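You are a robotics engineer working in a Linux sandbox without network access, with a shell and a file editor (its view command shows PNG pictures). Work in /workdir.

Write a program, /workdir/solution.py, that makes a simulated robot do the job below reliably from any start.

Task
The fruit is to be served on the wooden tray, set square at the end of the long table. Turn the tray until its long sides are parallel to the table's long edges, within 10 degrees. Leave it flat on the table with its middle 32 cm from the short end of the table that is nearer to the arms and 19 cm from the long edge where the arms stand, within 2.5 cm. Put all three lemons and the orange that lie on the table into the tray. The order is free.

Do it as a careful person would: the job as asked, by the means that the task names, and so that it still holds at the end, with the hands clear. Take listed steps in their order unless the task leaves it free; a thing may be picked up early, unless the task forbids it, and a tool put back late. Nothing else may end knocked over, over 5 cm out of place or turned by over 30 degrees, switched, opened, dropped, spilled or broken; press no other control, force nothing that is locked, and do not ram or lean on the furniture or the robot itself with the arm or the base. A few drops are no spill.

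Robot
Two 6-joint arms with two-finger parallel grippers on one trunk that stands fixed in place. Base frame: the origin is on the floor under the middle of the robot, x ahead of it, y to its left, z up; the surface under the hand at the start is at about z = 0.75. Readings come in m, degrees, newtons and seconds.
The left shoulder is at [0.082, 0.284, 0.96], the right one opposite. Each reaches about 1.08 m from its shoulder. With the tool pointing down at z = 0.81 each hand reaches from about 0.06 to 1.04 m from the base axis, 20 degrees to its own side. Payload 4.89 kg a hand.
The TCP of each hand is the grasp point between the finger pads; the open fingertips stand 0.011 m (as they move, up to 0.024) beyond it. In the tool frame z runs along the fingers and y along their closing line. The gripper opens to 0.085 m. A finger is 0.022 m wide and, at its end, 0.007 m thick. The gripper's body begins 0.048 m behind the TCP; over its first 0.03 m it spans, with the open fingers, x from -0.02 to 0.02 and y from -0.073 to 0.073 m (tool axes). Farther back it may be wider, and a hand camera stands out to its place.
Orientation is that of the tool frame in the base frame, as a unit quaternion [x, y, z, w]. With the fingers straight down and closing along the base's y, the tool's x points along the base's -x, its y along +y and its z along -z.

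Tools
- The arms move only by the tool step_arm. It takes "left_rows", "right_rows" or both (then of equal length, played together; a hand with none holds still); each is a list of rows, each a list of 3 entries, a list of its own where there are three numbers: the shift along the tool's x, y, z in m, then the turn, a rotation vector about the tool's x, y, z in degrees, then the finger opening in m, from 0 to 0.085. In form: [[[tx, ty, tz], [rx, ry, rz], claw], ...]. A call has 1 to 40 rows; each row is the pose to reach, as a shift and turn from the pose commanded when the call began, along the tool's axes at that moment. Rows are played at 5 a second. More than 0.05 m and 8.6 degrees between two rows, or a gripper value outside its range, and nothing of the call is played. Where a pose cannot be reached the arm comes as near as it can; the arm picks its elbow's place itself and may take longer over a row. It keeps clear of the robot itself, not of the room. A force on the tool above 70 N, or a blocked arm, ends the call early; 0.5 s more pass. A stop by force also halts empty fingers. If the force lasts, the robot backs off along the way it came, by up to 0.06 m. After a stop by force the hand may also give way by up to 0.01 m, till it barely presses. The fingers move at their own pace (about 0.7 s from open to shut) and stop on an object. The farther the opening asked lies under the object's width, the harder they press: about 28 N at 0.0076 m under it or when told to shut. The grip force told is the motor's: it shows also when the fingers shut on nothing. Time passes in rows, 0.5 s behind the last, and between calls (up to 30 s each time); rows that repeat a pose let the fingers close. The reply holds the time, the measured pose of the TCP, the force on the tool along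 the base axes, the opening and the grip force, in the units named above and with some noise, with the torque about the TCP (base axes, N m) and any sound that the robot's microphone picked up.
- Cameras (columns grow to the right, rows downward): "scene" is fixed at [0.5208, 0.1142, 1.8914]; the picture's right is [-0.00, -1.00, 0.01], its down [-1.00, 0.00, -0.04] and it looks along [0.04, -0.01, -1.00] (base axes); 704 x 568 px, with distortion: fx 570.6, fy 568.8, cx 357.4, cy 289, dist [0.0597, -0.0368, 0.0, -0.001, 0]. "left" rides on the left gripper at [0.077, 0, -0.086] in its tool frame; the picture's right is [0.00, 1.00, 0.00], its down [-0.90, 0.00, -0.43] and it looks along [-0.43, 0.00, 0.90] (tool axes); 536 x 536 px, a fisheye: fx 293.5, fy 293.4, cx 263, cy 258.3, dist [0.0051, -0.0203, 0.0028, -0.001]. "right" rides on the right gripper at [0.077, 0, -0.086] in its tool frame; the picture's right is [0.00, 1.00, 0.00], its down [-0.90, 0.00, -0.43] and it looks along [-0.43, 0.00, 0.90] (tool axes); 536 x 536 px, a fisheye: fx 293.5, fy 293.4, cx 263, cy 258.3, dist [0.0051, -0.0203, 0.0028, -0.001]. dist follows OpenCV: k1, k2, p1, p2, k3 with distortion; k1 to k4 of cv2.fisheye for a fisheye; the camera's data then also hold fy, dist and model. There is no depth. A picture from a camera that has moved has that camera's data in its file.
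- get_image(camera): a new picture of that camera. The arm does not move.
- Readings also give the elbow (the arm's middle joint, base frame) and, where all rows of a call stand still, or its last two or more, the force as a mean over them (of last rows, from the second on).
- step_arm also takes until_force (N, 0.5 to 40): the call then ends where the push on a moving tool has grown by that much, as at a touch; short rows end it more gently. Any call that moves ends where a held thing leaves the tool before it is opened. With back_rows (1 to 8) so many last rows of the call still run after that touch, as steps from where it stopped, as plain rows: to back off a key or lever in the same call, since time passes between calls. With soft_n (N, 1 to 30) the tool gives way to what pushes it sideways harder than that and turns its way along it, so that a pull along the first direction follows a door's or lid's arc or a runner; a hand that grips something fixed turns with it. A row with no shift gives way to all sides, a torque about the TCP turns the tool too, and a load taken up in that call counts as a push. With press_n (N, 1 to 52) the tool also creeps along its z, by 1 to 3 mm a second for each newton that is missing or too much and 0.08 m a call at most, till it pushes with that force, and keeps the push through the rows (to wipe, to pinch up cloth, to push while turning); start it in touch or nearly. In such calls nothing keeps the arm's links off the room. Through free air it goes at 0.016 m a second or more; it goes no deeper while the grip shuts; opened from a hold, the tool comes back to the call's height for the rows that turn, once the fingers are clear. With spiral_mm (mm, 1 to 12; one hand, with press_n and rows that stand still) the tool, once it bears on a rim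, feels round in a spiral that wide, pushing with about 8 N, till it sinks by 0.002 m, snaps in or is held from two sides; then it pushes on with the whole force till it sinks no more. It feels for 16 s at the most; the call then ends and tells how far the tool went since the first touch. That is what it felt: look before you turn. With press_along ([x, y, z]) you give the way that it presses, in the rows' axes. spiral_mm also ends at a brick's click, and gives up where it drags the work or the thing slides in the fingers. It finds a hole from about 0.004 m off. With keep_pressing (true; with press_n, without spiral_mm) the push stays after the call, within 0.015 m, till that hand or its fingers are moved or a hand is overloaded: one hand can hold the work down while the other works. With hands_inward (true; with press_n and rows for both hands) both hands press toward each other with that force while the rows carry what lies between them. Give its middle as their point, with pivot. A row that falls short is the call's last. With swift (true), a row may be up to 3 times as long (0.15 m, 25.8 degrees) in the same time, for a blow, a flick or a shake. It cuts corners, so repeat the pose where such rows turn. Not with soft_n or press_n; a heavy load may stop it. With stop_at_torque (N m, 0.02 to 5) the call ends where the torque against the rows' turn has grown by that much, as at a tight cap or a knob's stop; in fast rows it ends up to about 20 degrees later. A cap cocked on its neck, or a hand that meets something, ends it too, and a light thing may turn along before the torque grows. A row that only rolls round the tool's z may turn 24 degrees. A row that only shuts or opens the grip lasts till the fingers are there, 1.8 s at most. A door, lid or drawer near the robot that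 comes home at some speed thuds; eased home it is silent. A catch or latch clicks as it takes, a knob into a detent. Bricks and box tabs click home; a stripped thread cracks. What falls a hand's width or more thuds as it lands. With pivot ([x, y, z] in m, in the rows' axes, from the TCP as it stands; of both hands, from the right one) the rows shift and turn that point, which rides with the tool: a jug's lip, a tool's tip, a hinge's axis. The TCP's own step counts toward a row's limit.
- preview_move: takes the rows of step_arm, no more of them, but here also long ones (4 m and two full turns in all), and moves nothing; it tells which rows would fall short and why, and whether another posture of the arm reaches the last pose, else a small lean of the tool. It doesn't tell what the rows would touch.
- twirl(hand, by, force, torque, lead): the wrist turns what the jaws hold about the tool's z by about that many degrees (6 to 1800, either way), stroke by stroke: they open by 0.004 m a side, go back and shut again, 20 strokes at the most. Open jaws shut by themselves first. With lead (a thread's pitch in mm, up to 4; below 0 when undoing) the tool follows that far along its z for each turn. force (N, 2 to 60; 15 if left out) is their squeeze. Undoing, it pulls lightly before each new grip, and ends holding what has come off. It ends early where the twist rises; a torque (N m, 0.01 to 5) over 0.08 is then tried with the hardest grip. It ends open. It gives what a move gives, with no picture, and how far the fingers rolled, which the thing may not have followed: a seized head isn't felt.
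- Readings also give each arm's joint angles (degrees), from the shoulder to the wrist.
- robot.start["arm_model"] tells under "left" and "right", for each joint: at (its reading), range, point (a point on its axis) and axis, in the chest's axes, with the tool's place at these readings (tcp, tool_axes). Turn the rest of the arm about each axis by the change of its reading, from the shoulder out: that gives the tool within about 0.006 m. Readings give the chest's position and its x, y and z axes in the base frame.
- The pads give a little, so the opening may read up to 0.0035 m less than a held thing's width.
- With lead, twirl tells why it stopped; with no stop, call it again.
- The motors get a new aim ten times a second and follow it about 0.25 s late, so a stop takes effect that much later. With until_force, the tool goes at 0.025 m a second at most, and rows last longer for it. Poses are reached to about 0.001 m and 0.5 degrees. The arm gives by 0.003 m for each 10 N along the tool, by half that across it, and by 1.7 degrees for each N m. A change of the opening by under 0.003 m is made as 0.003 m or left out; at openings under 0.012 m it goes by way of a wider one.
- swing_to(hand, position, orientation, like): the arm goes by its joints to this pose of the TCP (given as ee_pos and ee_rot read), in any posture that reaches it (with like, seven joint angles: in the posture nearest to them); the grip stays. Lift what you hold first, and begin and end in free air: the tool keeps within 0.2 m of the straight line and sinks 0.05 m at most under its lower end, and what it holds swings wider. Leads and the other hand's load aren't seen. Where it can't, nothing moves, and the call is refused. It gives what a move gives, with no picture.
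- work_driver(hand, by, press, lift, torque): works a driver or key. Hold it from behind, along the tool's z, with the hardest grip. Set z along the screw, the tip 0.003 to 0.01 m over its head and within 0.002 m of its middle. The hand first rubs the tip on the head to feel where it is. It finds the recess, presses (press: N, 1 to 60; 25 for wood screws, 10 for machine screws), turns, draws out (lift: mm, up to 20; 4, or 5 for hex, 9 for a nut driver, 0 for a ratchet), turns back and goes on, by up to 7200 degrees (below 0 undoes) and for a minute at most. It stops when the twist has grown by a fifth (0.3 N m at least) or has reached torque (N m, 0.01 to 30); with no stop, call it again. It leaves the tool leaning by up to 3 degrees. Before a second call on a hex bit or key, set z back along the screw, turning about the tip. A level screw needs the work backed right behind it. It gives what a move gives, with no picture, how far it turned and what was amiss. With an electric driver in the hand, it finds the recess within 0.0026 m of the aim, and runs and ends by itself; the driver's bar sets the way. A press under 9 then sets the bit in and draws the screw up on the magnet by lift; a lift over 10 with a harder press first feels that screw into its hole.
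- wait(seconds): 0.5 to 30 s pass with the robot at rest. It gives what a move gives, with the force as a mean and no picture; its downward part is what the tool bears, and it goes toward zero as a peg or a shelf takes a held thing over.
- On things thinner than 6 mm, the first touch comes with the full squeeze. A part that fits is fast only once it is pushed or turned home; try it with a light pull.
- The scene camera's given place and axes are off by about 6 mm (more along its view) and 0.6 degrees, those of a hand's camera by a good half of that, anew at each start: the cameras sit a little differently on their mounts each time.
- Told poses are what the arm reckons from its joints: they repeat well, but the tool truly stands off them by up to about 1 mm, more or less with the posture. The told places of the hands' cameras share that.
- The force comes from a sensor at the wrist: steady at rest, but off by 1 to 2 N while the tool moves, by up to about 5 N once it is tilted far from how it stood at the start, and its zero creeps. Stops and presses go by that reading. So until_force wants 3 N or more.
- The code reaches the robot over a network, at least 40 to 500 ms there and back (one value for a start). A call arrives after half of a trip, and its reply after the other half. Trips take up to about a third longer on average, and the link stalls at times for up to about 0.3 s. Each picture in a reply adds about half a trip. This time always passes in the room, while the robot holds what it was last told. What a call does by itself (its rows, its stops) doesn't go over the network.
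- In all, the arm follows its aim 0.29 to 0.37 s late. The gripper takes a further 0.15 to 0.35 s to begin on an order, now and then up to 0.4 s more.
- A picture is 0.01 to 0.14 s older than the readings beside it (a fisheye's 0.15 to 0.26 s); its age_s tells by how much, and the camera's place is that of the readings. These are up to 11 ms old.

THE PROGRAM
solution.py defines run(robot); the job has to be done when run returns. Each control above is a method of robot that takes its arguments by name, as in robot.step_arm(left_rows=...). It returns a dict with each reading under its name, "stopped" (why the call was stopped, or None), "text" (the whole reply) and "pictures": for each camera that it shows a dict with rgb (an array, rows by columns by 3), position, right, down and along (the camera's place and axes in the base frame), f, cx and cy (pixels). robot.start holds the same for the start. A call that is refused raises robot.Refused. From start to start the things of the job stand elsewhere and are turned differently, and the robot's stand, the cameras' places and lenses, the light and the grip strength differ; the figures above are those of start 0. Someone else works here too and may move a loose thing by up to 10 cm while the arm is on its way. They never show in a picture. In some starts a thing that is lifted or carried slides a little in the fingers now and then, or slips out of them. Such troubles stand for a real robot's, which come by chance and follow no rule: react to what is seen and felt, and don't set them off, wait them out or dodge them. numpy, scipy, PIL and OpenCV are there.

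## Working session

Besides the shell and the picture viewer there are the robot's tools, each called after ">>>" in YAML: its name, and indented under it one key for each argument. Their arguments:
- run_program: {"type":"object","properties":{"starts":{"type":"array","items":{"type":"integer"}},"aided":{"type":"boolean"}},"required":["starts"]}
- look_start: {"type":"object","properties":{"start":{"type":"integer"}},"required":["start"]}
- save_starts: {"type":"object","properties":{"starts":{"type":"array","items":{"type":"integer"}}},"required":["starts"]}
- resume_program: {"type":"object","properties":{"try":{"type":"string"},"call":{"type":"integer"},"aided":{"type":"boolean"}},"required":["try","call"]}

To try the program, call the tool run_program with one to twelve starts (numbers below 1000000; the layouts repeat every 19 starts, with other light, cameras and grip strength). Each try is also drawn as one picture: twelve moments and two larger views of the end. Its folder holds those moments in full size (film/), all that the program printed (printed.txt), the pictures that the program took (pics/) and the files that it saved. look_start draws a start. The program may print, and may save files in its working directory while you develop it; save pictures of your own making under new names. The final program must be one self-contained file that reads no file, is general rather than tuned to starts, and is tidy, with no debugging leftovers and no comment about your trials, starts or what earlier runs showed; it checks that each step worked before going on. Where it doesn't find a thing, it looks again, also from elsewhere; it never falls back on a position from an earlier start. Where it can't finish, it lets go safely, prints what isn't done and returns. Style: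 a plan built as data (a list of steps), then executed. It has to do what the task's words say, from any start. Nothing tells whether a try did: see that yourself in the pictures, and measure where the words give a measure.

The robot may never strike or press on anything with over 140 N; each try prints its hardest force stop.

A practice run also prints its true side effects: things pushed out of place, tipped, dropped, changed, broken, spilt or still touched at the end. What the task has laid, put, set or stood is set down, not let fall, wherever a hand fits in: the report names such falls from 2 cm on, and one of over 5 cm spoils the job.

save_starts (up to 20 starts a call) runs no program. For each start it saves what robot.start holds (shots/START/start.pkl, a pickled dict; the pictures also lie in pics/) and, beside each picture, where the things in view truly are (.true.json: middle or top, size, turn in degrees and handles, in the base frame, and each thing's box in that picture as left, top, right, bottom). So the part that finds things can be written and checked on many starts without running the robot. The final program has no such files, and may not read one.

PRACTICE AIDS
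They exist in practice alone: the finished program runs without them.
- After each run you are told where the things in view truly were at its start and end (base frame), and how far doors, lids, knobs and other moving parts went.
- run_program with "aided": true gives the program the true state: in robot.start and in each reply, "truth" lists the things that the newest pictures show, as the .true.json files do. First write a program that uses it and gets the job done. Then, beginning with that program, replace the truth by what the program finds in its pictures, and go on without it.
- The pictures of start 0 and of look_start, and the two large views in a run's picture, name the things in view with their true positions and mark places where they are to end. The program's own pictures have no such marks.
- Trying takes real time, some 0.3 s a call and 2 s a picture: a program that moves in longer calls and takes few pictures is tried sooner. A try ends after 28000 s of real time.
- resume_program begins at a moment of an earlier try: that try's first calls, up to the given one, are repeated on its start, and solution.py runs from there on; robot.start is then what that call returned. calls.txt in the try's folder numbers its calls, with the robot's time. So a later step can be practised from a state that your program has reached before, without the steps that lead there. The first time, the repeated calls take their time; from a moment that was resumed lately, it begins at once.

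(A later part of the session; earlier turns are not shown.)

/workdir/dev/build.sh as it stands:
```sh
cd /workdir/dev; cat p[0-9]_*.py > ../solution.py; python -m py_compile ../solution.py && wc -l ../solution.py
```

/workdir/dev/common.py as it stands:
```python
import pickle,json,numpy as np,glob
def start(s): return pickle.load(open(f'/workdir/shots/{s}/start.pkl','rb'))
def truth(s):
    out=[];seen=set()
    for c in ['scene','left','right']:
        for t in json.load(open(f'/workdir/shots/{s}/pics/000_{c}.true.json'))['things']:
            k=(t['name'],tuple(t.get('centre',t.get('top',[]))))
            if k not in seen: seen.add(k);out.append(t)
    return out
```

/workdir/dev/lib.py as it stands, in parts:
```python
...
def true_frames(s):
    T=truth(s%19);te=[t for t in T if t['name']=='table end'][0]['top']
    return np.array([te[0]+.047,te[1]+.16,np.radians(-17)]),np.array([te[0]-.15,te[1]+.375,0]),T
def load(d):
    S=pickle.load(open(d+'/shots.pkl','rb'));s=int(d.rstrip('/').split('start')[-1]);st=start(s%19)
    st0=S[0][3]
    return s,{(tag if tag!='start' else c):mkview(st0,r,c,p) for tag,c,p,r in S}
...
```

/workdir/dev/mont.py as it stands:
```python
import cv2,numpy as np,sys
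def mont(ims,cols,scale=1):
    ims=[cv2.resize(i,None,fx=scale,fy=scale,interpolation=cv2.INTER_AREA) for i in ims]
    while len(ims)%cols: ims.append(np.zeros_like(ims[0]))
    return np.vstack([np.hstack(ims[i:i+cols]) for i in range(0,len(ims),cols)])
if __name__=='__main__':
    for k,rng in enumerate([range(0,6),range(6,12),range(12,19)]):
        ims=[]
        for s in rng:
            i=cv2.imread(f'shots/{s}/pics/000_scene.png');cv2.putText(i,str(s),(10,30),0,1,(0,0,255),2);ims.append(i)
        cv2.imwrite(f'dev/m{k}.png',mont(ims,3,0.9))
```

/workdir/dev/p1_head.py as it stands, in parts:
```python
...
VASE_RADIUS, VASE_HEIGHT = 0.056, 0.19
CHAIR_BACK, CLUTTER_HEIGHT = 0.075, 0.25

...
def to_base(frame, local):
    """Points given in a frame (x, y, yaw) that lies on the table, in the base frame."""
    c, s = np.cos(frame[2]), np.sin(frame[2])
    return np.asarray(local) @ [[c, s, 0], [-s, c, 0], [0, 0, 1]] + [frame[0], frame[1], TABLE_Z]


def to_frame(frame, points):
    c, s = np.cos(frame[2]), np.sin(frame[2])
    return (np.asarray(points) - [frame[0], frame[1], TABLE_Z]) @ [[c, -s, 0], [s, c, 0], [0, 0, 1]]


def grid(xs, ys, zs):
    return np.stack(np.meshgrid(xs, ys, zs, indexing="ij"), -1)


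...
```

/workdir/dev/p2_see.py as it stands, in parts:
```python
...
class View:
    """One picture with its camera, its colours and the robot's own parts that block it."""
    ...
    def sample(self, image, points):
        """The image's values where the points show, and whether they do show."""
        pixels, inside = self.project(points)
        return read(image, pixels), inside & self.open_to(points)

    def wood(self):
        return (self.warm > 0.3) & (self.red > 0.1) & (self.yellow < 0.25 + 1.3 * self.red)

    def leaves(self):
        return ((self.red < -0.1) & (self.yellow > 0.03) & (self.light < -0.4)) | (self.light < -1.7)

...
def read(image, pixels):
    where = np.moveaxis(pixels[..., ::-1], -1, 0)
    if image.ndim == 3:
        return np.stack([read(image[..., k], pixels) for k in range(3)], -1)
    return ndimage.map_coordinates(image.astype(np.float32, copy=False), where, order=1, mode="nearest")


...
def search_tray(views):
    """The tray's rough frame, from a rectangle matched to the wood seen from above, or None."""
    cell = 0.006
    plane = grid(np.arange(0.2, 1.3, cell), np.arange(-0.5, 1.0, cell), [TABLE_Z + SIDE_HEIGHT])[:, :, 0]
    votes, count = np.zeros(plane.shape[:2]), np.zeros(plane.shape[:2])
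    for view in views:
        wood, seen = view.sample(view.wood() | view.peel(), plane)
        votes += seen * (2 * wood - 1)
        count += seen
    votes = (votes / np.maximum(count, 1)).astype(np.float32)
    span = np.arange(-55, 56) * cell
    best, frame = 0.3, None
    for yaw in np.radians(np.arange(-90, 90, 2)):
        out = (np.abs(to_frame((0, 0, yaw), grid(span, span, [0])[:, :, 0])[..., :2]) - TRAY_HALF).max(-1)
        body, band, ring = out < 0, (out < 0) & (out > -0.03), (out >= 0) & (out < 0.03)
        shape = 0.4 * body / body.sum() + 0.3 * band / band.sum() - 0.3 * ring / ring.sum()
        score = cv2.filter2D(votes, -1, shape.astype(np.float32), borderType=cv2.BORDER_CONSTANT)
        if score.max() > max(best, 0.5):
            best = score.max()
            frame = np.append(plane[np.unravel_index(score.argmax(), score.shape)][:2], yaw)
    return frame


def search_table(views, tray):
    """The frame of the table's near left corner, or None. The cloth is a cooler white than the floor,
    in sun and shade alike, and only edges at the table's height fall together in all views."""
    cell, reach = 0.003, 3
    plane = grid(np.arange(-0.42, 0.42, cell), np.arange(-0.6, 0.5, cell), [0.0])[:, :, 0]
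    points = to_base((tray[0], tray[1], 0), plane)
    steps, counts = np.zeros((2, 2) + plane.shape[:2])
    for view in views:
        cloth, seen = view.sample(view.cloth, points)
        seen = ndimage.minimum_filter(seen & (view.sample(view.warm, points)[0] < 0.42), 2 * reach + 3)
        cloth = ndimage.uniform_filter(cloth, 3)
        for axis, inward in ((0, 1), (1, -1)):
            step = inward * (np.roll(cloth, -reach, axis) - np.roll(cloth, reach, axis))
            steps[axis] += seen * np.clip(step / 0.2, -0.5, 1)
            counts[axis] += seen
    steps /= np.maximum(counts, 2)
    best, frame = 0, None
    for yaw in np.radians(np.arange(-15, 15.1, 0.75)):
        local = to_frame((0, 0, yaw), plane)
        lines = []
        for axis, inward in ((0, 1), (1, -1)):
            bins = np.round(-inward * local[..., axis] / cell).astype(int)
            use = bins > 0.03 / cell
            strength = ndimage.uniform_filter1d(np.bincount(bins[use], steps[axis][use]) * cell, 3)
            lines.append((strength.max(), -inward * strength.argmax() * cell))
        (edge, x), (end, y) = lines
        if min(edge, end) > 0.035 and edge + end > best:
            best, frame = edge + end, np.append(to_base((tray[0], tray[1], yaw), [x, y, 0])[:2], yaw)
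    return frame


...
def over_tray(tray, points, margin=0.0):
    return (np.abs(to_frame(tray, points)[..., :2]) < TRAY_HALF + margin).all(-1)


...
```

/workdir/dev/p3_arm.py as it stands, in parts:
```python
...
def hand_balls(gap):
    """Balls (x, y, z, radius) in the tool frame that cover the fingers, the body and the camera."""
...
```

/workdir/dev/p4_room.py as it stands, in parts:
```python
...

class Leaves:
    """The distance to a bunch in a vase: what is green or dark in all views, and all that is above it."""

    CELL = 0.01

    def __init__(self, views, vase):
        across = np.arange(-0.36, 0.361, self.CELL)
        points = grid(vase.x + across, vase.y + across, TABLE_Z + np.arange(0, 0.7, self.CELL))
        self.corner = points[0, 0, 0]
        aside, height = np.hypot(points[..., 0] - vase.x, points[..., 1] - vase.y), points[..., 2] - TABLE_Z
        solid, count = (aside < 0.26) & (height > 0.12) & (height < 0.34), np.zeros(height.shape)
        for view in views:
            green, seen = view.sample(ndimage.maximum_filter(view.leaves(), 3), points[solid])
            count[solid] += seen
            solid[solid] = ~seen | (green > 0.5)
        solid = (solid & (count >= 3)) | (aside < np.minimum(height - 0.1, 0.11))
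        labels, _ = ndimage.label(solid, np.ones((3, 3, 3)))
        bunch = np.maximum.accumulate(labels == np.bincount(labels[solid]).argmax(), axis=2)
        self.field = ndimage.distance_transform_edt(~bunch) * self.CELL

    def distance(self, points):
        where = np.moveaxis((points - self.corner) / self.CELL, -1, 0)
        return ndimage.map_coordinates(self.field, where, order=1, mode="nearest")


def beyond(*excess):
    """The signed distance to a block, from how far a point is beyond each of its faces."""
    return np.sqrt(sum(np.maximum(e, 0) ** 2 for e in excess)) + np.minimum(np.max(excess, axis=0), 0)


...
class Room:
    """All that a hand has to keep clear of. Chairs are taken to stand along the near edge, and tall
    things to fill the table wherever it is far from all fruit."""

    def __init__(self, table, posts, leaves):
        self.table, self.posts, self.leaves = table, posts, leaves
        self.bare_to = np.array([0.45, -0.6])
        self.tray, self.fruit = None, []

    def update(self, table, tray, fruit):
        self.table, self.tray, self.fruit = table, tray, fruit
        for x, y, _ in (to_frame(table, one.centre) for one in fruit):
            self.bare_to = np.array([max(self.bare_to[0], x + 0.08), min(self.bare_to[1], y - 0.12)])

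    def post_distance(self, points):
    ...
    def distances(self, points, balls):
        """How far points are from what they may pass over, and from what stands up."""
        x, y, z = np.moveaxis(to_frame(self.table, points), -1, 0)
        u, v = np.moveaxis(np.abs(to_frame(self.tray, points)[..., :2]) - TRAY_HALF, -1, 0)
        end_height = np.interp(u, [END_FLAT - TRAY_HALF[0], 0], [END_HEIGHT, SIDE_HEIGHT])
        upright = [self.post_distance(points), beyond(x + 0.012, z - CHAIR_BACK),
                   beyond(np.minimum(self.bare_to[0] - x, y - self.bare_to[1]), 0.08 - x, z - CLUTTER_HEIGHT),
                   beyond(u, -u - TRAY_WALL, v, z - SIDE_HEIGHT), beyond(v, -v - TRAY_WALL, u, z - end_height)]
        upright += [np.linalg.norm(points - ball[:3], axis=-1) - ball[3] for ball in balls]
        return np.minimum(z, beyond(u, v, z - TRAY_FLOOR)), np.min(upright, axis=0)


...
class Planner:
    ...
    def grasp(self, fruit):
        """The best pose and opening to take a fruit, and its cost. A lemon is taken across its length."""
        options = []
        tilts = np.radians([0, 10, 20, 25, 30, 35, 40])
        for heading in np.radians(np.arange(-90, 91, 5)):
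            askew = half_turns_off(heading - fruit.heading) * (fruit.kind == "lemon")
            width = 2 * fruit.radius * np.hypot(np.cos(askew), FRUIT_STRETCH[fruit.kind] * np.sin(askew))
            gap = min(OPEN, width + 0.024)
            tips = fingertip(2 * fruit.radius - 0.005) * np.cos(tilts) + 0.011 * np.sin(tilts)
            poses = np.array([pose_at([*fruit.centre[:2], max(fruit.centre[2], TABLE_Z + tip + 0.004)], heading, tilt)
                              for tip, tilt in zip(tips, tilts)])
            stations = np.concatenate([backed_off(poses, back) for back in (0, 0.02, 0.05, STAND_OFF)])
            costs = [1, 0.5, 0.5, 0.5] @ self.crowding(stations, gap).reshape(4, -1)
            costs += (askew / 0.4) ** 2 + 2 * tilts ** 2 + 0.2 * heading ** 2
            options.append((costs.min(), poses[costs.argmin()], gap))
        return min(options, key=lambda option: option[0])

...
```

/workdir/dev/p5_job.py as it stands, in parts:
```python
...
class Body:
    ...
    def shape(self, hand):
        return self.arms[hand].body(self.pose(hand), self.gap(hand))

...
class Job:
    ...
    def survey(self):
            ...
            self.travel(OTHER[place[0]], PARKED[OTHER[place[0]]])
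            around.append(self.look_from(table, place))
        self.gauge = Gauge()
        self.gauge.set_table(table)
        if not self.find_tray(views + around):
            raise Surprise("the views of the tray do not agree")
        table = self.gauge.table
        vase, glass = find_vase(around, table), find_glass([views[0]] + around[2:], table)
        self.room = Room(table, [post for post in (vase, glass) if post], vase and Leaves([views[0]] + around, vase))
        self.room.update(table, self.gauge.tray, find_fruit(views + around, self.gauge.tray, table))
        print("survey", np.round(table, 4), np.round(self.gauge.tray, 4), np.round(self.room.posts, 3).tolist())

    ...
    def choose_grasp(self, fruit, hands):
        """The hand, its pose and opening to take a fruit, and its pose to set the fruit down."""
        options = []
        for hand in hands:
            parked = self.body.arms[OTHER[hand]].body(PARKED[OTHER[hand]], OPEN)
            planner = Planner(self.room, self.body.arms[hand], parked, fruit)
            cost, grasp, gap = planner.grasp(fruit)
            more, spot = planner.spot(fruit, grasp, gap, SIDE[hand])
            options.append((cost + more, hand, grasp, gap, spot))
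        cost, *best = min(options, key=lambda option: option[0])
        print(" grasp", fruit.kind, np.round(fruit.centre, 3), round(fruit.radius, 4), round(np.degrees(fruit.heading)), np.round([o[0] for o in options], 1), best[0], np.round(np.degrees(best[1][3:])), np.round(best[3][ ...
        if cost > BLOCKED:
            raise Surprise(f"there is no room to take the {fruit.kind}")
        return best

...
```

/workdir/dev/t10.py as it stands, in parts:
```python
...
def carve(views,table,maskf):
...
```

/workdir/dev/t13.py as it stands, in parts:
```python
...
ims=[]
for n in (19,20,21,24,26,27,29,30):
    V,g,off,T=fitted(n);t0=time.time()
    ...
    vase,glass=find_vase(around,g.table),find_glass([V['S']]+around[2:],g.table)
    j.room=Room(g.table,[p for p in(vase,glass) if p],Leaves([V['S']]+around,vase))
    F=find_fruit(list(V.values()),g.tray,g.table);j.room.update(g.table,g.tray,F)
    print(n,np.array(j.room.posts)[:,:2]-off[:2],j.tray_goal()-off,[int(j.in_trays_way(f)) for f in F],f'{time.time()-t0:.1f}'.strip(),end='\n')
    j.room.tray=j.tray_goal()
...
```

View /workdir/dev/a.png

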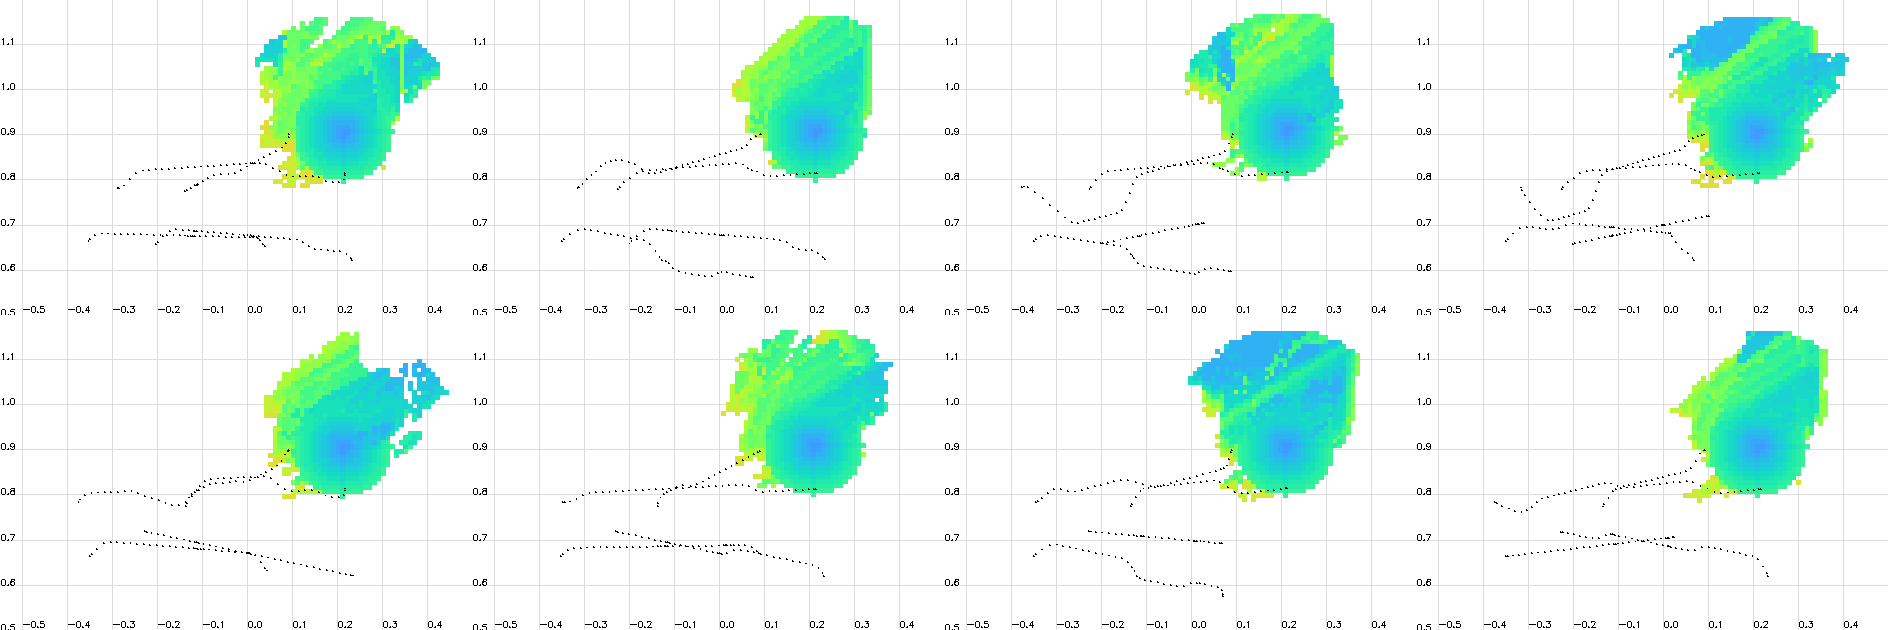

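```bash
cd /workdir/dev; python - <<'E'
s=open('p4_room.py').read()
s=s.replace('''class Leaves:''','''def carve(views, masks, points, solid):
    """Of the points marked solid, those that several views see, and all of them within their masks."""
    solid, count = solid.copy(), np.zeros(solid.shape)
    for view, mask in zip(views, masks):
        hit, seen = view.sample(ndimage.maximum_filter(mask, 3), points[solid])
        count[solid] += seen
        solid[solid] = ~seen | (hit > 0.5)
    return solid & (count >= 3)


def largest_piece(solid):
    labels, _ = ndimage.label(solid, np.ones((3, 3, 3)))
    return solid & (labels == np.bincount(labels[solid], minlength=1).argmax())


def find_chair(views, table, tray):
    """Two opposite corners, in the table's frame, of a block round the chair back at the near edge, or None."""
    local = grid(np.arange(-0.12, -0.005, 0.005), np.arange(-1.2, 0, 0.005), np.arange(0.005, 0.11, 0.005))
    points = to_base(table, local)
    chair = local[largest_piece(carve(views, [view.wood() for view in views], points, ~over_tray(tray, points, 0.03)))]
    return (chair.min(0) - 0.01, chair.max(0) + [0, 0.01, 0.01]) if len(chair) > 100 else None


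class Leaves:''')
a=s.index("        solid, count = (aside < 0.26)");b=s.index("        self.field =")
s=s[:a]+'''        solid = carve(views, [view.leaves() for view in views], points, (aside < 0.26) & (height > 0.12) & (height < 0.34))
        bunch = np.maximum.accumulate(largest_piece(solid | (aside < np.minimum(height - 0.1, 0.11))), axis=2)
'''+s[b:]
s=s.replace('''"""All that a hand has to keep clear of. Chairs are taken to stand along the near edge, and tall
    things to fill the table wherever it is far from all fruit."""

    def __init__(self, table, posts, leaves):
        self.table, self.posts, self.leaves = table, posts, leaves
''','''"""All that a hand has to keep clear of. Far from all fruit, the table is taken to be full of tall things."""

    def __init__(self, table, posts, leaves, chair):
        self.table, self.posts, self.leaves, self.chair = table, posts, leaves, chair
''')
s=s.replace('''        x, y, z = np.moveaxis(to_frame(self.table, points), -1, 0)
        u, v''','''        local = to_frame(self.table, points)
        x, y, z = np.moveaxis(local, -1, 0)
        u, v''').replace(" beyond(x + 0.012, z - CHAIR_BACK),","")
s=s.replace('''        return np.minimum(z, beyond(u, v''','''        if self.chair:
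            upright.append(beyond(*np.moveaxis(np.maximum(self.chair[0] - local, local - self.chair[1]), -1, 0)))
        return np.minimum(z, beyond(u, v''')
s=s.replace("for heading in np.radians(np.arange(-90, 91, 5)):","for heading, play in itertools.product(np.radians(np.arange(-90, 91, 5)), (0.026, 0.014)):").replace("width + 0.024","width + play")
s=s.replace("+ 2 * tilts ** 2 + 0.2 * heading ** 2","+ 2 * tilts ** 2 + 0.2 * heading ** 2 + 40 * (0.026 + width - gap)")
open('p4_room.py','w').write(s)
s=open('p1_head.py').read()
s=s.replace("CHAIR_BACK, CLUTTER_HEIGHT = 0.075, 0.25","CLUTTER_HEIGHT = 0.25")
open('p1_head.py','w').write(s)
s=open('p5_job.py').read()
s=s.replace("vase and Leaves([views[0]] + around, vase))","vase and Leaves([views[0]] + around, vase),\n                         find_chair(views + around, table, self.gauge.tray))")
s=s.replace("np.round(self.room.posts, 3).tolist())","np.round(self.room.posts, 3).tolist(), self.room.chair and np.round(self.room.chair, 2).tolist())")
s=s.replace("best[0], np.round","best[0], round(best[2], 3), np.round")
open('p5_job.py','w').write(s)
s=open('t13.py').read()
s=s.replace("Leaves([V['S']]+around,vase))","Leaves([V['S']]+around,vase),find_chair([V['S'],V['L1'],V['L2']]+around,g.table,g.tray))").replace("print(n,np.array(j.room.posts)[:,:2]-off[:2],","print(n,j.room.chair,").replace("(19,20,21,24,26,27,29,30)","(20,22,24,26,29)")
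open('t13.py','w').write(s)
E
python t13.py 2>&1 | cut -c1-150; sh build.sh
```

```text
20 (array([-0.07 , -1.12 , -0.005]), array([-0.01 , -0.725,  0.075])) [ 0.721  0.274 -0.036] [0, 0, 0, 0] 2.7
 grasp lemon [ 0.632 -0.123  0.775] 0.0254 -150 [0.1 0.1] left 0.077 [30.  0.] [0.71 0.3 ] [20.  0.]
    plant clear 0.166 post 0.239 way (35, np.float64(0.067)) 0.6s
 grasp lemon [ 0.673 -0.282  0.778] 0.028 -91 [0.7 0.6] right 0.082 [-90.   0.] [0.71 0.15] [-60.   0.]
    plant clear 0.109 post 0.158 way (40, np.float64(0.078)) 0.5s
 grasp lemon [ 0.865 -0.266  0.775] 0.0248 -32 [501.8   2.1] right 0.076 [-35.  40.] [0.83 0.18] [-20.  40.]
    plant clear 0.049 post 0.004 way (34, np.float64(0.072)) 0.5s
 grasp orange [ 0.951 -0.142  0.784] 0.0342 -3 [501.7   3.5] right 0.085 [-20.  40.] [0.83 0.27] [60. 40.]
    plant clear 0.036 post 0.014 way (37, np.float64(0.067)) 0.6s
22 (array([-0.07 , -1.05 , -0.005]), array([-0.01 , -0.72 ,  0.075])) [ 0.72   0.274 -0.032] [0, 0, 0, 0] 2.7
 grasp lemon [ 0.695 -0.147  0.775] 0.0252 -107 [0.4 0.4] left 0.076 [70.  0.] [0.66 0.25] [60.  0.]
    plant clear 0.058 post 0.143 way (38, np.float64(0.08)) 0.5s
 grasp lemon [ 0.62  -0.332  0.778] 0.0282 -93 [0.9 0.6] right 0.083 [80.  0.] [0.72 0.13] [60.  0.]
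    plant clear 0.112 post 0.164 way (41, np.float64(0.078)) 0.6s
 grasp lemon [ 0.814 -0.314  0.775] 0.0254 -57 [502.7   3.2] right 0.079 [-35.  40.] [0.78 0.04] [-20.  40.]
    plant clear 0.049 post 0.005 way (29, np.float64(0.073)) 0.5s
 grasp orange [ 0.899 -0.19   0.785] 0.0348 3 [2.6 3.7] left 0.085 [-45.  40.] [0.78 0.25] [-40.  40.]
    plant clear 0.071 post 0.025 way (36, np.float64(0.067)) 0.6s
24 (array([-0.07 , -1.045, -0.005]), array([-0.01 , -0.725,  0.075])) [ 0.721  0.275 -0.041] [0, 0, 0, 0] 2.7
 grasp lemon [ 0.671 -0.117  0.778] 0.0281 -142 [0.1 0.1] left 0.082 [35.  0.] [0.71 0.3 ] [40.  0.]
    plant clear 0.129 post 0.196 way (38, np.float64(0.075)) 0.5s
 grasp lemon [ 0.769 -0.149  0.776] 0.0255 -73 [0.6 0.5] right 0.077 [-70.  10.] [0.71 0.15] [-60.  10.]
    plant clear 0.053 post 0.118 way (30, np.float64(0.078)) 0.5s
 grasp lemon [ 0.864 -0.262  0.775] 0.0254 -51 [502.5  20.8] right 0.065 [-40.  40.] [0.83 0.18] [-20.  40.]
    plant clear 0.045 post -0.001 way (34, np.float64(0.072)) 0.5s
 grasp orange [ 0.95  -0.138  0.784] 0.0342 9 [501.8   3.7] right 0.085 [-25.  40.] [0.83 0.27] [60. 40.]
    plant clear 0.044 post 0.013 way (40, np.float64(0.067)) 0.6s
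26 (array([-0.055, -0.815, -0.005]), array([-0.015, -0.68 ,  0.07 ])) [ 0.72   0.274 -0.039] [0, 0, 0, 0] 2.7
 grasp lemon [ 0.581 -0.042  0.775] 0.0253 -78 [0.4 0.4] left 0.077 [-75.   0.] [0.61 0.35] [-60.   0.]
    plant clear 0.119 post 0.203 way (38, np.float64(0.08)) 0.5s
 grasp lemon [ 0.57  -0.233  0.778] 0.0278 -93 [0.7 0.6] right 0.082 [80.  0.] [0.67 0.23] [60.  0.]
    plant clear 0.111 post 0.161 way (41, np.float64(0.078)) 0.6s
 grasp lemon [ 0.764 -0.216  0.775] 0.0249 -62 [3.1 4.1] left 0.08 [-35.  35.] [0.73 0.38] [-20.  35.]
    plant clear 0.039 post 0.004 way (45, np.float64(0.071)) 0.6s
 grasp orange [ 0.85  -0.092  0.784] 0.0343 39 [2.4 2.7] left 0.085 [-50.  30.] [0.61 0.14] [-40.  30.]
    plant clear 0.044 post 0.029 way (27, np.float64(0.066)) 0.5s
29 (array([-0.065, -0.935, -0.005]), array([-0.01, -0.7 ,  0.06])) [ 0.72   0.274 -0.042] [0, 0, 0, 0] 2.7
 grasp lemon [ 0.574 -0.169  0.778] 0.0282 -92 [0.5 0.5] left 0.083 [85.  0.] [0.66 0.25] [60.  0.]
    plant clear 0.173 post 0.237 way (38, np.float64(0.074)) 0.5s
 grasp lemon [ 0.692 -0.167  0.775] 0.0254 -49 [0.3 0.2] right 0.077 [-45.   0.] [0.72 0.13] [-40.   0.]
    plant clear 0.06 post 0.16 way (29, np.float64(0.076)) 0.5s
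 grasp lemon [ 0.814 -0.312  0.775] 0.0254 -37 [501.6   3. ] right 0.077 [-40.  40.] [0.77 0.04] [-20.  40.]
    plant clear 0.045 post 0.003 way (28, np.float64(0.073)) 0.5s
 grasp orange [ 0.899 -0.188  0.785] 0.0346 4 [1.9 2.9] left 0.085 [-40.  40.] [0.78 0.25] [-40.  40.]
    plant clear 0.065 post 0.024 way (35, np.float64(0.067)) 0.5s
1134 ../solution.py
```

>>> run_program:
  starts: [38]

```text
start 38: the program ran to its end; ended at 640 s after 256 calls; force stops 0; side effects: none; picture: runs/005_start38/film.png
truly, at the start (base frame, m): wooden tray middle [0.737, 0.36, 0.783], turned -107.0 degrees; table end top [0.69, 0.2, 0.75], turned -90.0 degrees; lemon middle [0.816, -0.216, 0.775], turned -50.0 degrees; tray top [0.737, 0.36, 0.761], turned -107.0 degrees; lemon middle [0.652, -0.036, 0.776], turned 176.0 degrees; lemon middle [0.62, -0.234, 0.778], turned -90.0 degrees; orange middle [0.897, -0.089, 0.784], turned -123.0 degrees; sketched canvas middle [0.781, -0.467, 0.891], turned -94.0 degrees; tied ruscus bunch middle [0.942, -0.196, 1.038], turned -90.0 degrees; table easel middle [0.774, -0.462, 0.855], turned -94.0 degrees; glass vase middle [0.911, -0.213, 0.842], turned -90.0 degrees; easel back leg middle [0.816, -0.465, 0.85], turned to 26.0 degrees (shut 0.0, open 26.0); linen placemat middle [0.725, -0.502, 0.751], its own corners [[0.611, -0.343, 0.751], [0.613, -0.663, 0.751], [0.839, -0.661, 0.751], [0.837, -0.341, 0.751]], 100% lying open; half burnt candle middle [0.935, -0.522, 0.892], turned -70.0 degrees
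truly, at the end (base frame, m): wooden tray middle [0.728, 0.389, 0.783], turned -91.0 degrees; table end top [0.69, 0.2, 0.75], turned -90.0 degrees; lemon middle [0.816, -0.216, 0.775], turned -50.0 degrees; tray top [0.728, 0.389, 0.761], turned -91.0 degrees; lemon middle [0.652, -0.036, 0.776], turned 176.0 degrees; lemon middle [0.62, -0.234, 0.778], turned -90.0 degrees; orange middle [0.897, -0.089, 0.784], turned -123.0 degrees; sketched canvas middle [0.781, -0.467, 0.891], turned -94.0 degrees; paper slip middle [0.642, -0.622, 0.755], its own corners [[0.636, -0.602, 0.756], [0.636, -0.641, 0.755], [0.649, -0.641, 0.755], [0.649, -0.602, 0.756]], 100% lying open; ball pen middle [0.655, -0.63, 0.76], turned -82.0 degrees; flat paint brush middle [0.666, -0.632, 0.76], turned 97.0 degrees; table easel middle [0.774, -0.462, 0.855], turned -94.0 degrees; glass palette middle [0.671, -0.616, 0.753], turned -88.0 degrees
truly, parts that move: easel back leg turns from 0 (shut) to 26 (open) degrees: 26 at the start, 14.5 to 26 on the way, 14.5 at the end; wing nut turns from -180 (shut) to 0 (open) degrees: -0 at the start, -0 to -0 on the way, -0 at the end
.3866 0.0012] [('l', [0.657, -0.038], 1), ('l', [0.621, -0.231], 1), ('l', [0.815, -0.212], 1), ('o', [0.899, -0.088], 1)]
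 grip tray [ 0.7285  0.3919 -0.0222]
 tray [(0.0107, [-0.5, 8.5, 0.2]), (0.0107, [0.0, -7.0, 0.6])]
Looking again, as the left hand fell short. 291.4
look 323.8 [ 0.7283  0.3916 -0.0222] [0.7214 0.3866 0.0012] [('l', [0.657, -0.037], 1), ('l', [0.621, -0.231], 1), ('l', [0.815, -0.212], 1), ('o', [0.899, -0.088], 1)]
 grip tray [ 0.7286  0.3914 -0.0211]
 tray [(0.0107, [0.0, 7.7, 0.3]), (0.0107, [-1.3, -11.0, 0.3])]
 tray [(0.0112, [22.7, 16.7, 0.2]), (0.0112, [6.6, 0.6, -0.4])]
look 371.7 [ 0.7285  0.3918 -0.0202] [0.7213 0.3866 0.0013] [('l', [0.657, -0.038], 1), ('l', [0.621, -0.231], 1), ('l', [0.815, -0.212], 1), ('o', [0.899, -0.088], 1)]
 grip tray [ 0.7286  0.392  -0.0195]
 tray [(0.0107, [-0.9, 7.5, 0.1]), (0.0107, [-1.4, -10.7, 0.9])]
Looking again, as the left hand fell short. 394.1
look 426.3 [ 0.7282  0.3917 -0.0221] [0.7214 0.3867 0.0013] [('l', [0.657, -0.038], 1), ('l', [0.621, -0.231], 1), ('l', [0.816, -0.213], 1), ('o', [0.899, -0.088], 1)]
 grip tray [ 0.7283  0.3919 -0.0218]
 tray [(0.0107, [-0.5, 6.3, 1.1]), (0.0107, [0.3, -9.4, 0.9])]
Looking again, as the left hand fell short. 449.0
look 481.1 [ 0.7285  0.3925 -0.02  ] [0.7214 0.3867 0.0014] [('l', [0.657, -0.038], 1), ('l', [0.621, -0.231], 1), ('l', [0.815, -0.212], 1), ('o', [0.899, -0.088], 1)]
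 grip tray [ 0.7285  0.3926 -0.02  ]
 tray [(0.0107, [0.1, 8.8, 0.6]), (0.0107, [-0.3, -6.8, -0.6])]
Looking again, as the left hand fell short. 503.5
look 536.0 [ 0.7283  0.392  -0.0203] [0.7214 0.3868 0.0014] [('l', [0.657, -0.038], 1), ('l', [0.621, -0.231], 1), ('l', [0.815, -0.212], 1), ('o', [0.899, -0.088], 1)]
 grip tray [ 0.7286  0.392  -0.0199]
 tray [(0.0107, [0.0, 10.1, 0.6]), (0.0107, [-0.8, -7.2, -0.8])]
Looking again, as the left hand fell short. 558.6
look 591.2 [ 0.7282  0.3921 -0.0209] [0.7214 0.3868 0.0014] [('l', [0.657, -0.039], 1), ('l', [0.621, -0.231], 1), ('l', [0.816, -0.213], 1), ('o', [0.899, -0.088], 1)]
 grip tray [ 0.7283  0.392  -0.0209]
 tray [(0.0107, [-1.0, 7.7, 0.2]), (0.0107, [-0.8, -10.1, 0.3])]
 tray [(0.0112, [21.2, 15.2, -0.1]), (0.0112, [6.1, -1.2, 0.3])]
look 639.4 [ 0.7288  0.3919 -0.0168] [0.7214 0.3868 0.0014] [('l', [0.657, -0.038], 1), ('l', [0.621, -0.232], 1), ('l', [0.816, -0.213], 1), ('o', [0.899, -0.088], 1)]
Not done: the tray is not set at its place; 3 of 3 lemons not in the tray; 1 of 1 oranges not in the tray.
```

View /workdir/runs/005_start38/film.png

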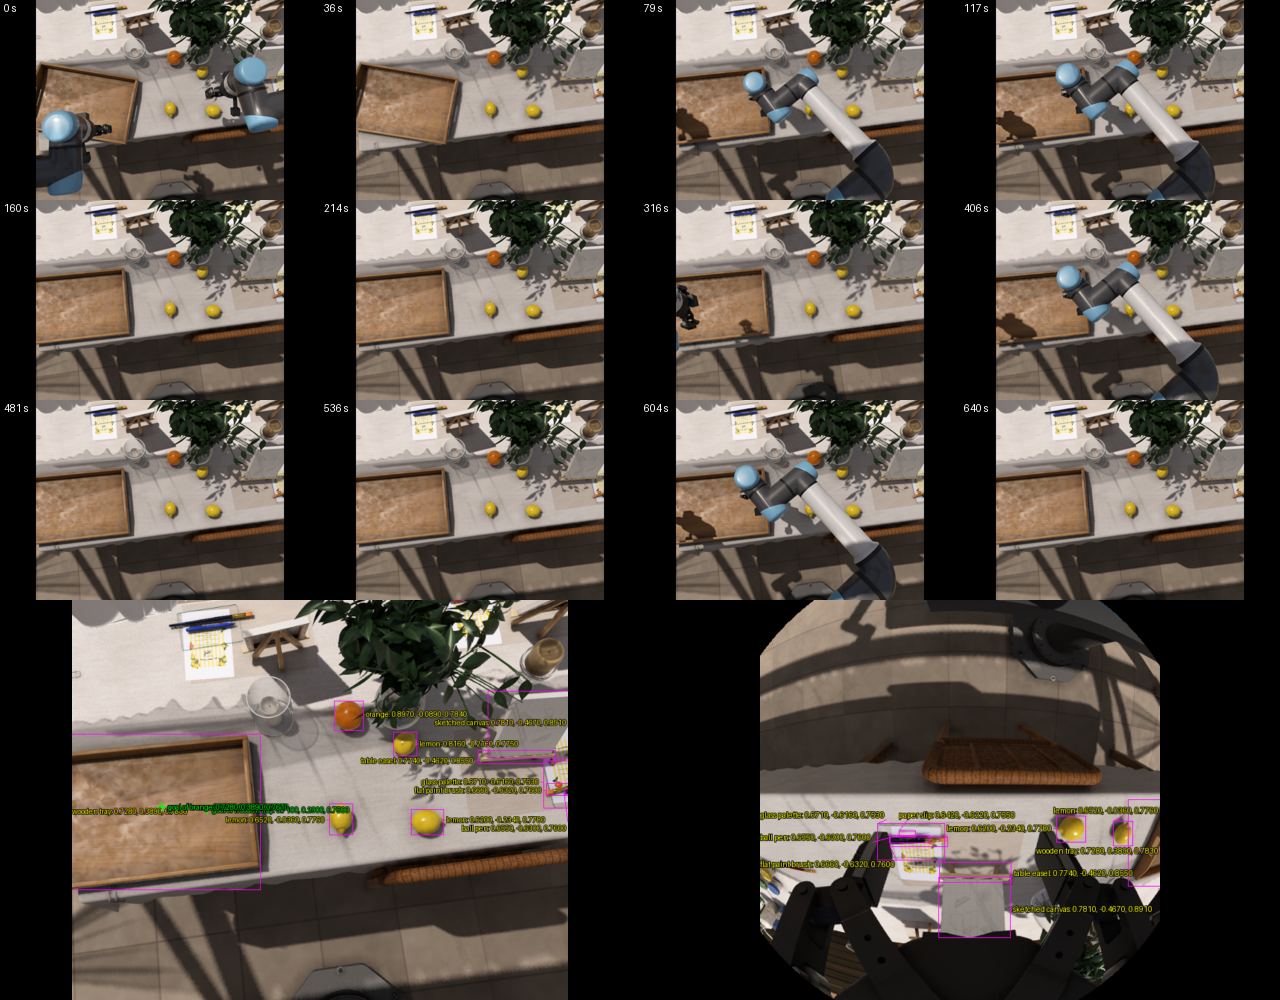

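```bash
cd /workdir/runs/005_start38; head -8 printed.txt | cut -c1-260; head -24 calls.txt | cut -c1-200; ls pics | head -20
```

```text
survey [0.5459 0.6887 0.0011] [ 0.7376  0.3618 -0.2955] [[0.919, -0.211, 0.056, 0.19], [0.925, 0.091, 0.049, 0.14]] [[-0.07, -1.21, -0.0], [-0.01, -0.8, 0.08]]
look 54.6 [ 0.7375  0.362  -0.2948] [7.213e-01 3.865e-01 6.000e-04] [('l', [0.656, -0.038], 1), ('l', [0.621, -0.23], 1), ('l', [0.814, -0.211], 1), ('o', [0.898, -0.087], 1)]
 grip tray [ 0.7374  0.3615 -0.2951]
 tray [(0.0107, [2.8, 8.8, 0.1]), (0.0107, [-3.1, -11.7, 1.2])]
 tray [(0.0107, [26.6, 12.9, 0.2]), (0.0112, [7.3, -6.5, 0.4])]
look 104.3 [ 0.7294  0.3895 -0.0117] [0.7212 0.3867 0.001 ] [('l', [0.657, -0.039], 1), ('l', [0.621, -0.23], 1), ('l', [0.815, -0.212], 1), ('o', [0.898, -0.087], 1)]
 grip tray [ 0.7298  0.3894 -0.0108]
 tray [(0.0107, [0.5, 9.1, -0.1]), (0.0107, [-0.2, -4.4, -0.3])]
1 3.0 s step_arm
2 6.3 s step_arm
3 6.6 s get_image
4 10.1 s step_arm
5 10.3 s get_image
6 14.6 s step_arm
7 14.8 s get_image
8 19.3 s step_arm
9 23.8 s step_arm
10 24.1 s get_image
11 26.9 s step_arm
12 27.3 s get_image
13 30.5 s step_arm
14 30.8 s get_image
15 35.7 s step_arm
16 39.8 s step_arm
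17 40.1 s get_image
18 46.3 s step_arm
19 46.5 s get_image
20 50.8 s step_arm
21 51.1 s get_image
22 54.6 s step_arm
23 54.8 s get_image
24 57.9 s step_arm
000_left.json
000_left.png
000_right.json
000_right.png
000_scene.json
000_scene.png
004_scene.json
004_scene.png
006_left.json
006_left.png
009_left.json
009_left.png
013_right.json
013_right.png
015_right.json
015_right.png
018_right.json
018_right.png
022_left.json
022_left.png
```

```bash
cd /workdir/dev; cat ../runs/005_start38/pics/006_left.json | head -c 700; cat >> lib.py <<'E'
def picview(path):
    p=json.load(open(path+'.json'));p['rgb']=cv2.imread(path+'.png')[...,::-1].copy();c=path.split('_')[-1]
    B=np.zeros((0,4))
    if c!='scene':
        C=np.array([p['right'],p['down'],p['along']]).T;K=np.array([[0,1,0],[-.902,0,-.431],[-.431,0,.902]]).T
        A=C@K.T;pos=np.array(p['position'])-A@[.077,0,-.087];hb=hand_balls(.085);B=np.c_[pos+hb[:,:3]@A.T,hb[:,3]]
    return View(c,p,B)
E
cat > t7.py <<'E'
from lib import *
V=[picview('../runs/005_start38/pics/'+k) for k in('004_scene','006_left','009_left')]
tt,tb,T=true_frames(38);ims=[]
plane = grid(np.arange(-0.42, 0.42, .002), np.arange(-0.5, 0.5, .002), [0.0])[:, :, 0]
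P=to_base((tt[0],tt[1],0),plane)
print(search_table(V,tt))
for v in V:
        w,seen=v.sample(v.cloth,P)
        im=cv2.cvtColor(np.clip((0.55+w)/0.8*255,0,255).astype('u1'),cv2.COLOR_GRAY2BGR);im[~seen]=(120,0,0)
        ims.append(np.vstack([im[::-1,::-1],v.sample(v.rgb,P)[0].clip(0,255).astype('u1')[::-1,::-1,::-1]]))
cv2.imwrite('a.png',mont(ims,3))
E
python t7.py
```

```text
{"position": [0.6459, 0.3706, 1.1379], "right": [-0.0008, 1.0, 0.0002], "down": [0.9026, 0.0006, 0.4304], "along": [0.4304, 0.0006, -0.9026], "f": 293.5, "cx": 263.0, "cy": 258.3, "fy": 293.4, "dist": [0.0051, -0.0203, 0.0028, -0.001], "model": "fisheye", "age_s": 0.221}[0.539 0.693 0.   ]
```

View /workdir/dev/a.png

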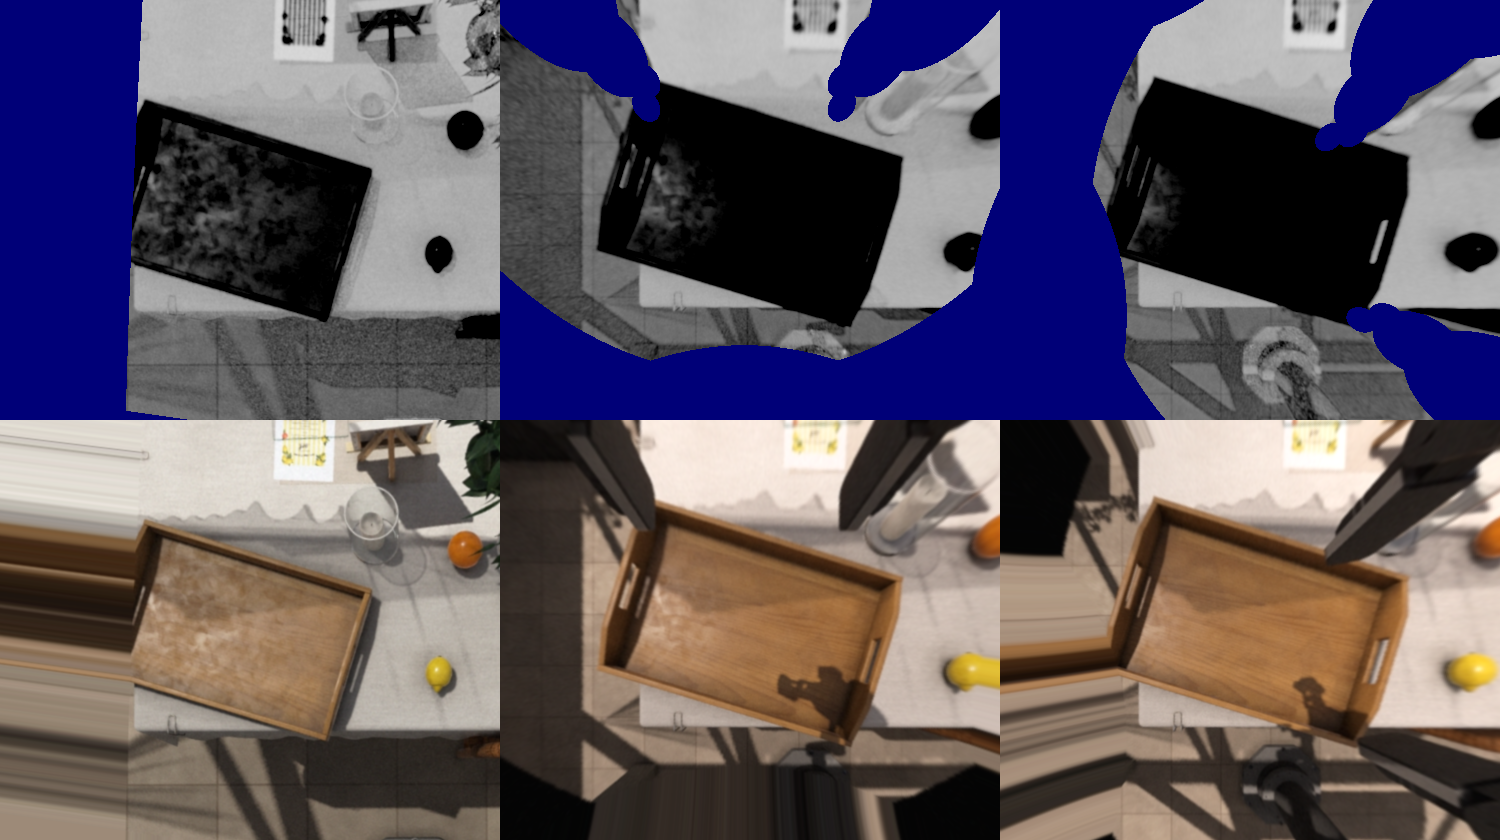

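```bash
cd /workdir/dev; python - <<'E'
s=open('p2_see.py').read()
a=s.index('    steps, counts = np.zeros');b=s.index('    best, frame = 0, None\n    for yaw in np.radians(np.arange(-15')
s=s[:a]+'''    beside_tray = over_tray(tray, points, 0.08)
    steps, count = np.ones((2,) + plane.shape[:2]), np.zeros(plane.shape[:2])
    for view in views:
        cloth, seen = view.sample(view.cloth, points)
        seen = ndimage.minimum_filter(seen & (view.sample(view.warm, points)[0] < 0.45), 2 * reach + 1)
        if (seen & beside_tray).any():
            level = np.percentile(cloth[seen & beside_tray], 60)
            cloth = np.clip((ndimage.uniform_filter(cloth, 3) - level + 0.26) / 0.2, 0, 1)
            for axis, inward in ((0, 1), (1, -1)):
                step = inward * (np.roll(cloth, -reach, axis) - np.roll(cloth, reach, axis))
                steps[axis] = np.where(seen, np.minimum(steps[axis], np.clip(step, 0, 1)), steps[axis])
            count += seen
    steps *= count >= 2
'''+s[b:]
s=s.replace("min(edge, end) > 0.035 and","min(edge, end) > 0.025 and")
s=s.replace("    return frame\n\n\ndef tray_outline","            global DBG; DBG=(edge,end,np.sort(strength[np.abs(np.arange(len(strength))-strength.argmax())>8])[-1])\n    return frame\n\n\ndef tray_outline")
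open('p2_see.py','w').write(s)
E
cat > t6.py <<'E'
import lib
from lib import *
np.set_printoptions(precision=1,suppress=True,linewidth=160)
k=np.array([1000,1000,57.3])
for n in list(range(19,31))+[38]:
    tt,tb,T=true_frames(n)
    V=load(f'../runs/004_start{n}')[1] if n<38 else {a:picview('../runs/005_start38/pics/'+k) for a,k in(('S','004_scene'),('L1','006_left'),('L2','009_left'))}
    o=[]
    for keys in (['L1','L2'],['S','L1','L2']):
        f=search_table([V[c] for c in keys],tt)
        o.append('None' if f is None else f'{(f-tb)*k} {np.array(lib.DBG)*100}')
    print(n,*o,sep=' | ')
E
python t6.py; cat > ../solution.py <<'E'
def run(robot):
    for _ in range(20):
        robot.wait(seconds=30)
E
```

```text
19 | [ 1.8 -2.4 -0.8] [10.7  7.   0.3] | [11.  1.  0.] [ 4.7 15.   1.1]
20 | [-1.2  3.6 -0.8] [9.9 2.7 0.2] | [-4.  10.4  0.8] [19.8  3.5  0.7]
21 | None | None
22 | [ 4.4  2.7 -2.3] [14.3  2.5  2.2] | [ 5. 46.  0.] [15.2  2.6  1. ]
23 | None | None
24 | [-1.  4.  0.] [15.5  4.7  0.2] | [2.1 7.5 0.8] [25.4  8.2  0.8]
25 | [5. 1. 0.] [17.5  4.1  1.5] | [-0.8 -1.6  0.8] [22.1 17.4  0.6]
26 | [-24.2 -14.3  14.3] [2.6 2.5 0.4] | [-1. -2.  0.] [2.9 2.8 1.2]
27 | [-4.  7.  0.] [19.7  3.9  0.1] | [-7.  7.  0.] [24.   6.5  0.3]
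28 | [ 4.8  0.5 -0.8] [19.3  6.8  0.3] | None
29 | [ 7.4  2.6 -2.3] [12.8  5.   0.3] | [-4.  1.  0.] [8.9 8.6 0.8]
30 | [ 1.8 -2.4 -0.8] [13.3  4.8  0.2] | [-4.  1.  0.] [12.2  4.8  0.5]
38 | [-0.9  7.4  0.8] [20.3  4.8  0.6] | [-4. 13.  0.] [10.5  2.8  0.5]
```

>>> run_program:
  starts: [38]
  aided: true

```text
start 38: the program ran to its end; ended at 616 s after 20 calls; force stops 0; side effects: none; picture: runs/006_start38/film.png
truly, at the start (base frame, m): wooden tray middle [0.737, 0.36, 0.783], turned -107.0 degrees; table end top [0.69, 0.2, 0.75], turned -90.0 degrees; lemon middle [0.816, -0.216, 0.775], turned -50.0 degrees; tray top [0.737, 0.36, 0.761], turned -107.0 degrees; lemon middle [0.652, -0.036, 0.776], turned 176.0 degrees; lemon middle [0.62, -0.234, 0.778], turned -90.0 degrees; orange middle [0.897, -0.089, 0.784], turned -123.0 degrees; sketched canvas middle [0.781, -0.467, 0.891], turned -94.0 degrees; tied ruscus bunch middle [0.942, -0.196, 1.038], turned -90.0 degrees; table easel middle [0.774, -0.462, 0.855], turned -94.0 degrees; glass vase middle [0.911, -0.213, 0.842], turned -90.0 degrees; easel back leg middle [0.816, -0.465, 0.85], turned to 26.0 degrees (shut 0.0, open 26.0); linen placemat middle [0.725, -0.502, 0.751], its own corners [[0.611, -0.343, 0.751], [0.613, -0.663, 0.751], [0.839, -0.661, 0.751], [0.837, -0.341, 0.751]], 100% lying open; half burnt candle middle [0.935, -0.522, 0.892], turned -70.0 degrees
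truly, at the end (base frame, m): wooden tray middle [0.737, 0.36, 0.783], turned -107.0 degrees; table end top [0.69, 0.2, 0.75], turned -90.0 degrees; lemon middle [0.816, -0.216, 0.775], turned -50.0 degrees; tray top [0.737, 0.36, 0.761], turned -107.0 degrees; lemon middle [0.652, -0.036, 0.776], turned 176.0 degrees; lemon middle [0.62, -0.234, 0.778], turned -90.0 degrees; orange middle [0.897, -0.089, 0.784], turned -123.0 degrees; sketched canvas middle [0.781, -0.467, 0.891], turned -94.0 degrees; tied ruscus bunch middle [0.942, -0.196, 1.038], turned -90.0 degrees; table easel middle [0.774, -0.462, 0.855], turned -94.0 degrees; glass vase middle [0.911, -0.213, 0.842], turned -90.0 degrees; easel back leg middle [0.816, -0.465, 0.85], turned to 26.0 degrees (shut 0.0, open 26.0); linen placemat middle [0.725, -0.502, 0.751], its own corners [[0.611, -0.343, 0.751], [0.613, -0.663, 0.751], [0.839, -0.661, 0.751], [0.837, -0.341, 0.751]], 100% lying open; half burnt candle middle [0.935, -0.522, 0.892], turned -70.0 degrees
truly, parts that move: easel back leg turns from 0 (shut) to 26 (open) degrees: 26 at the start, 26 to 26 on the way, 26 at the end
```

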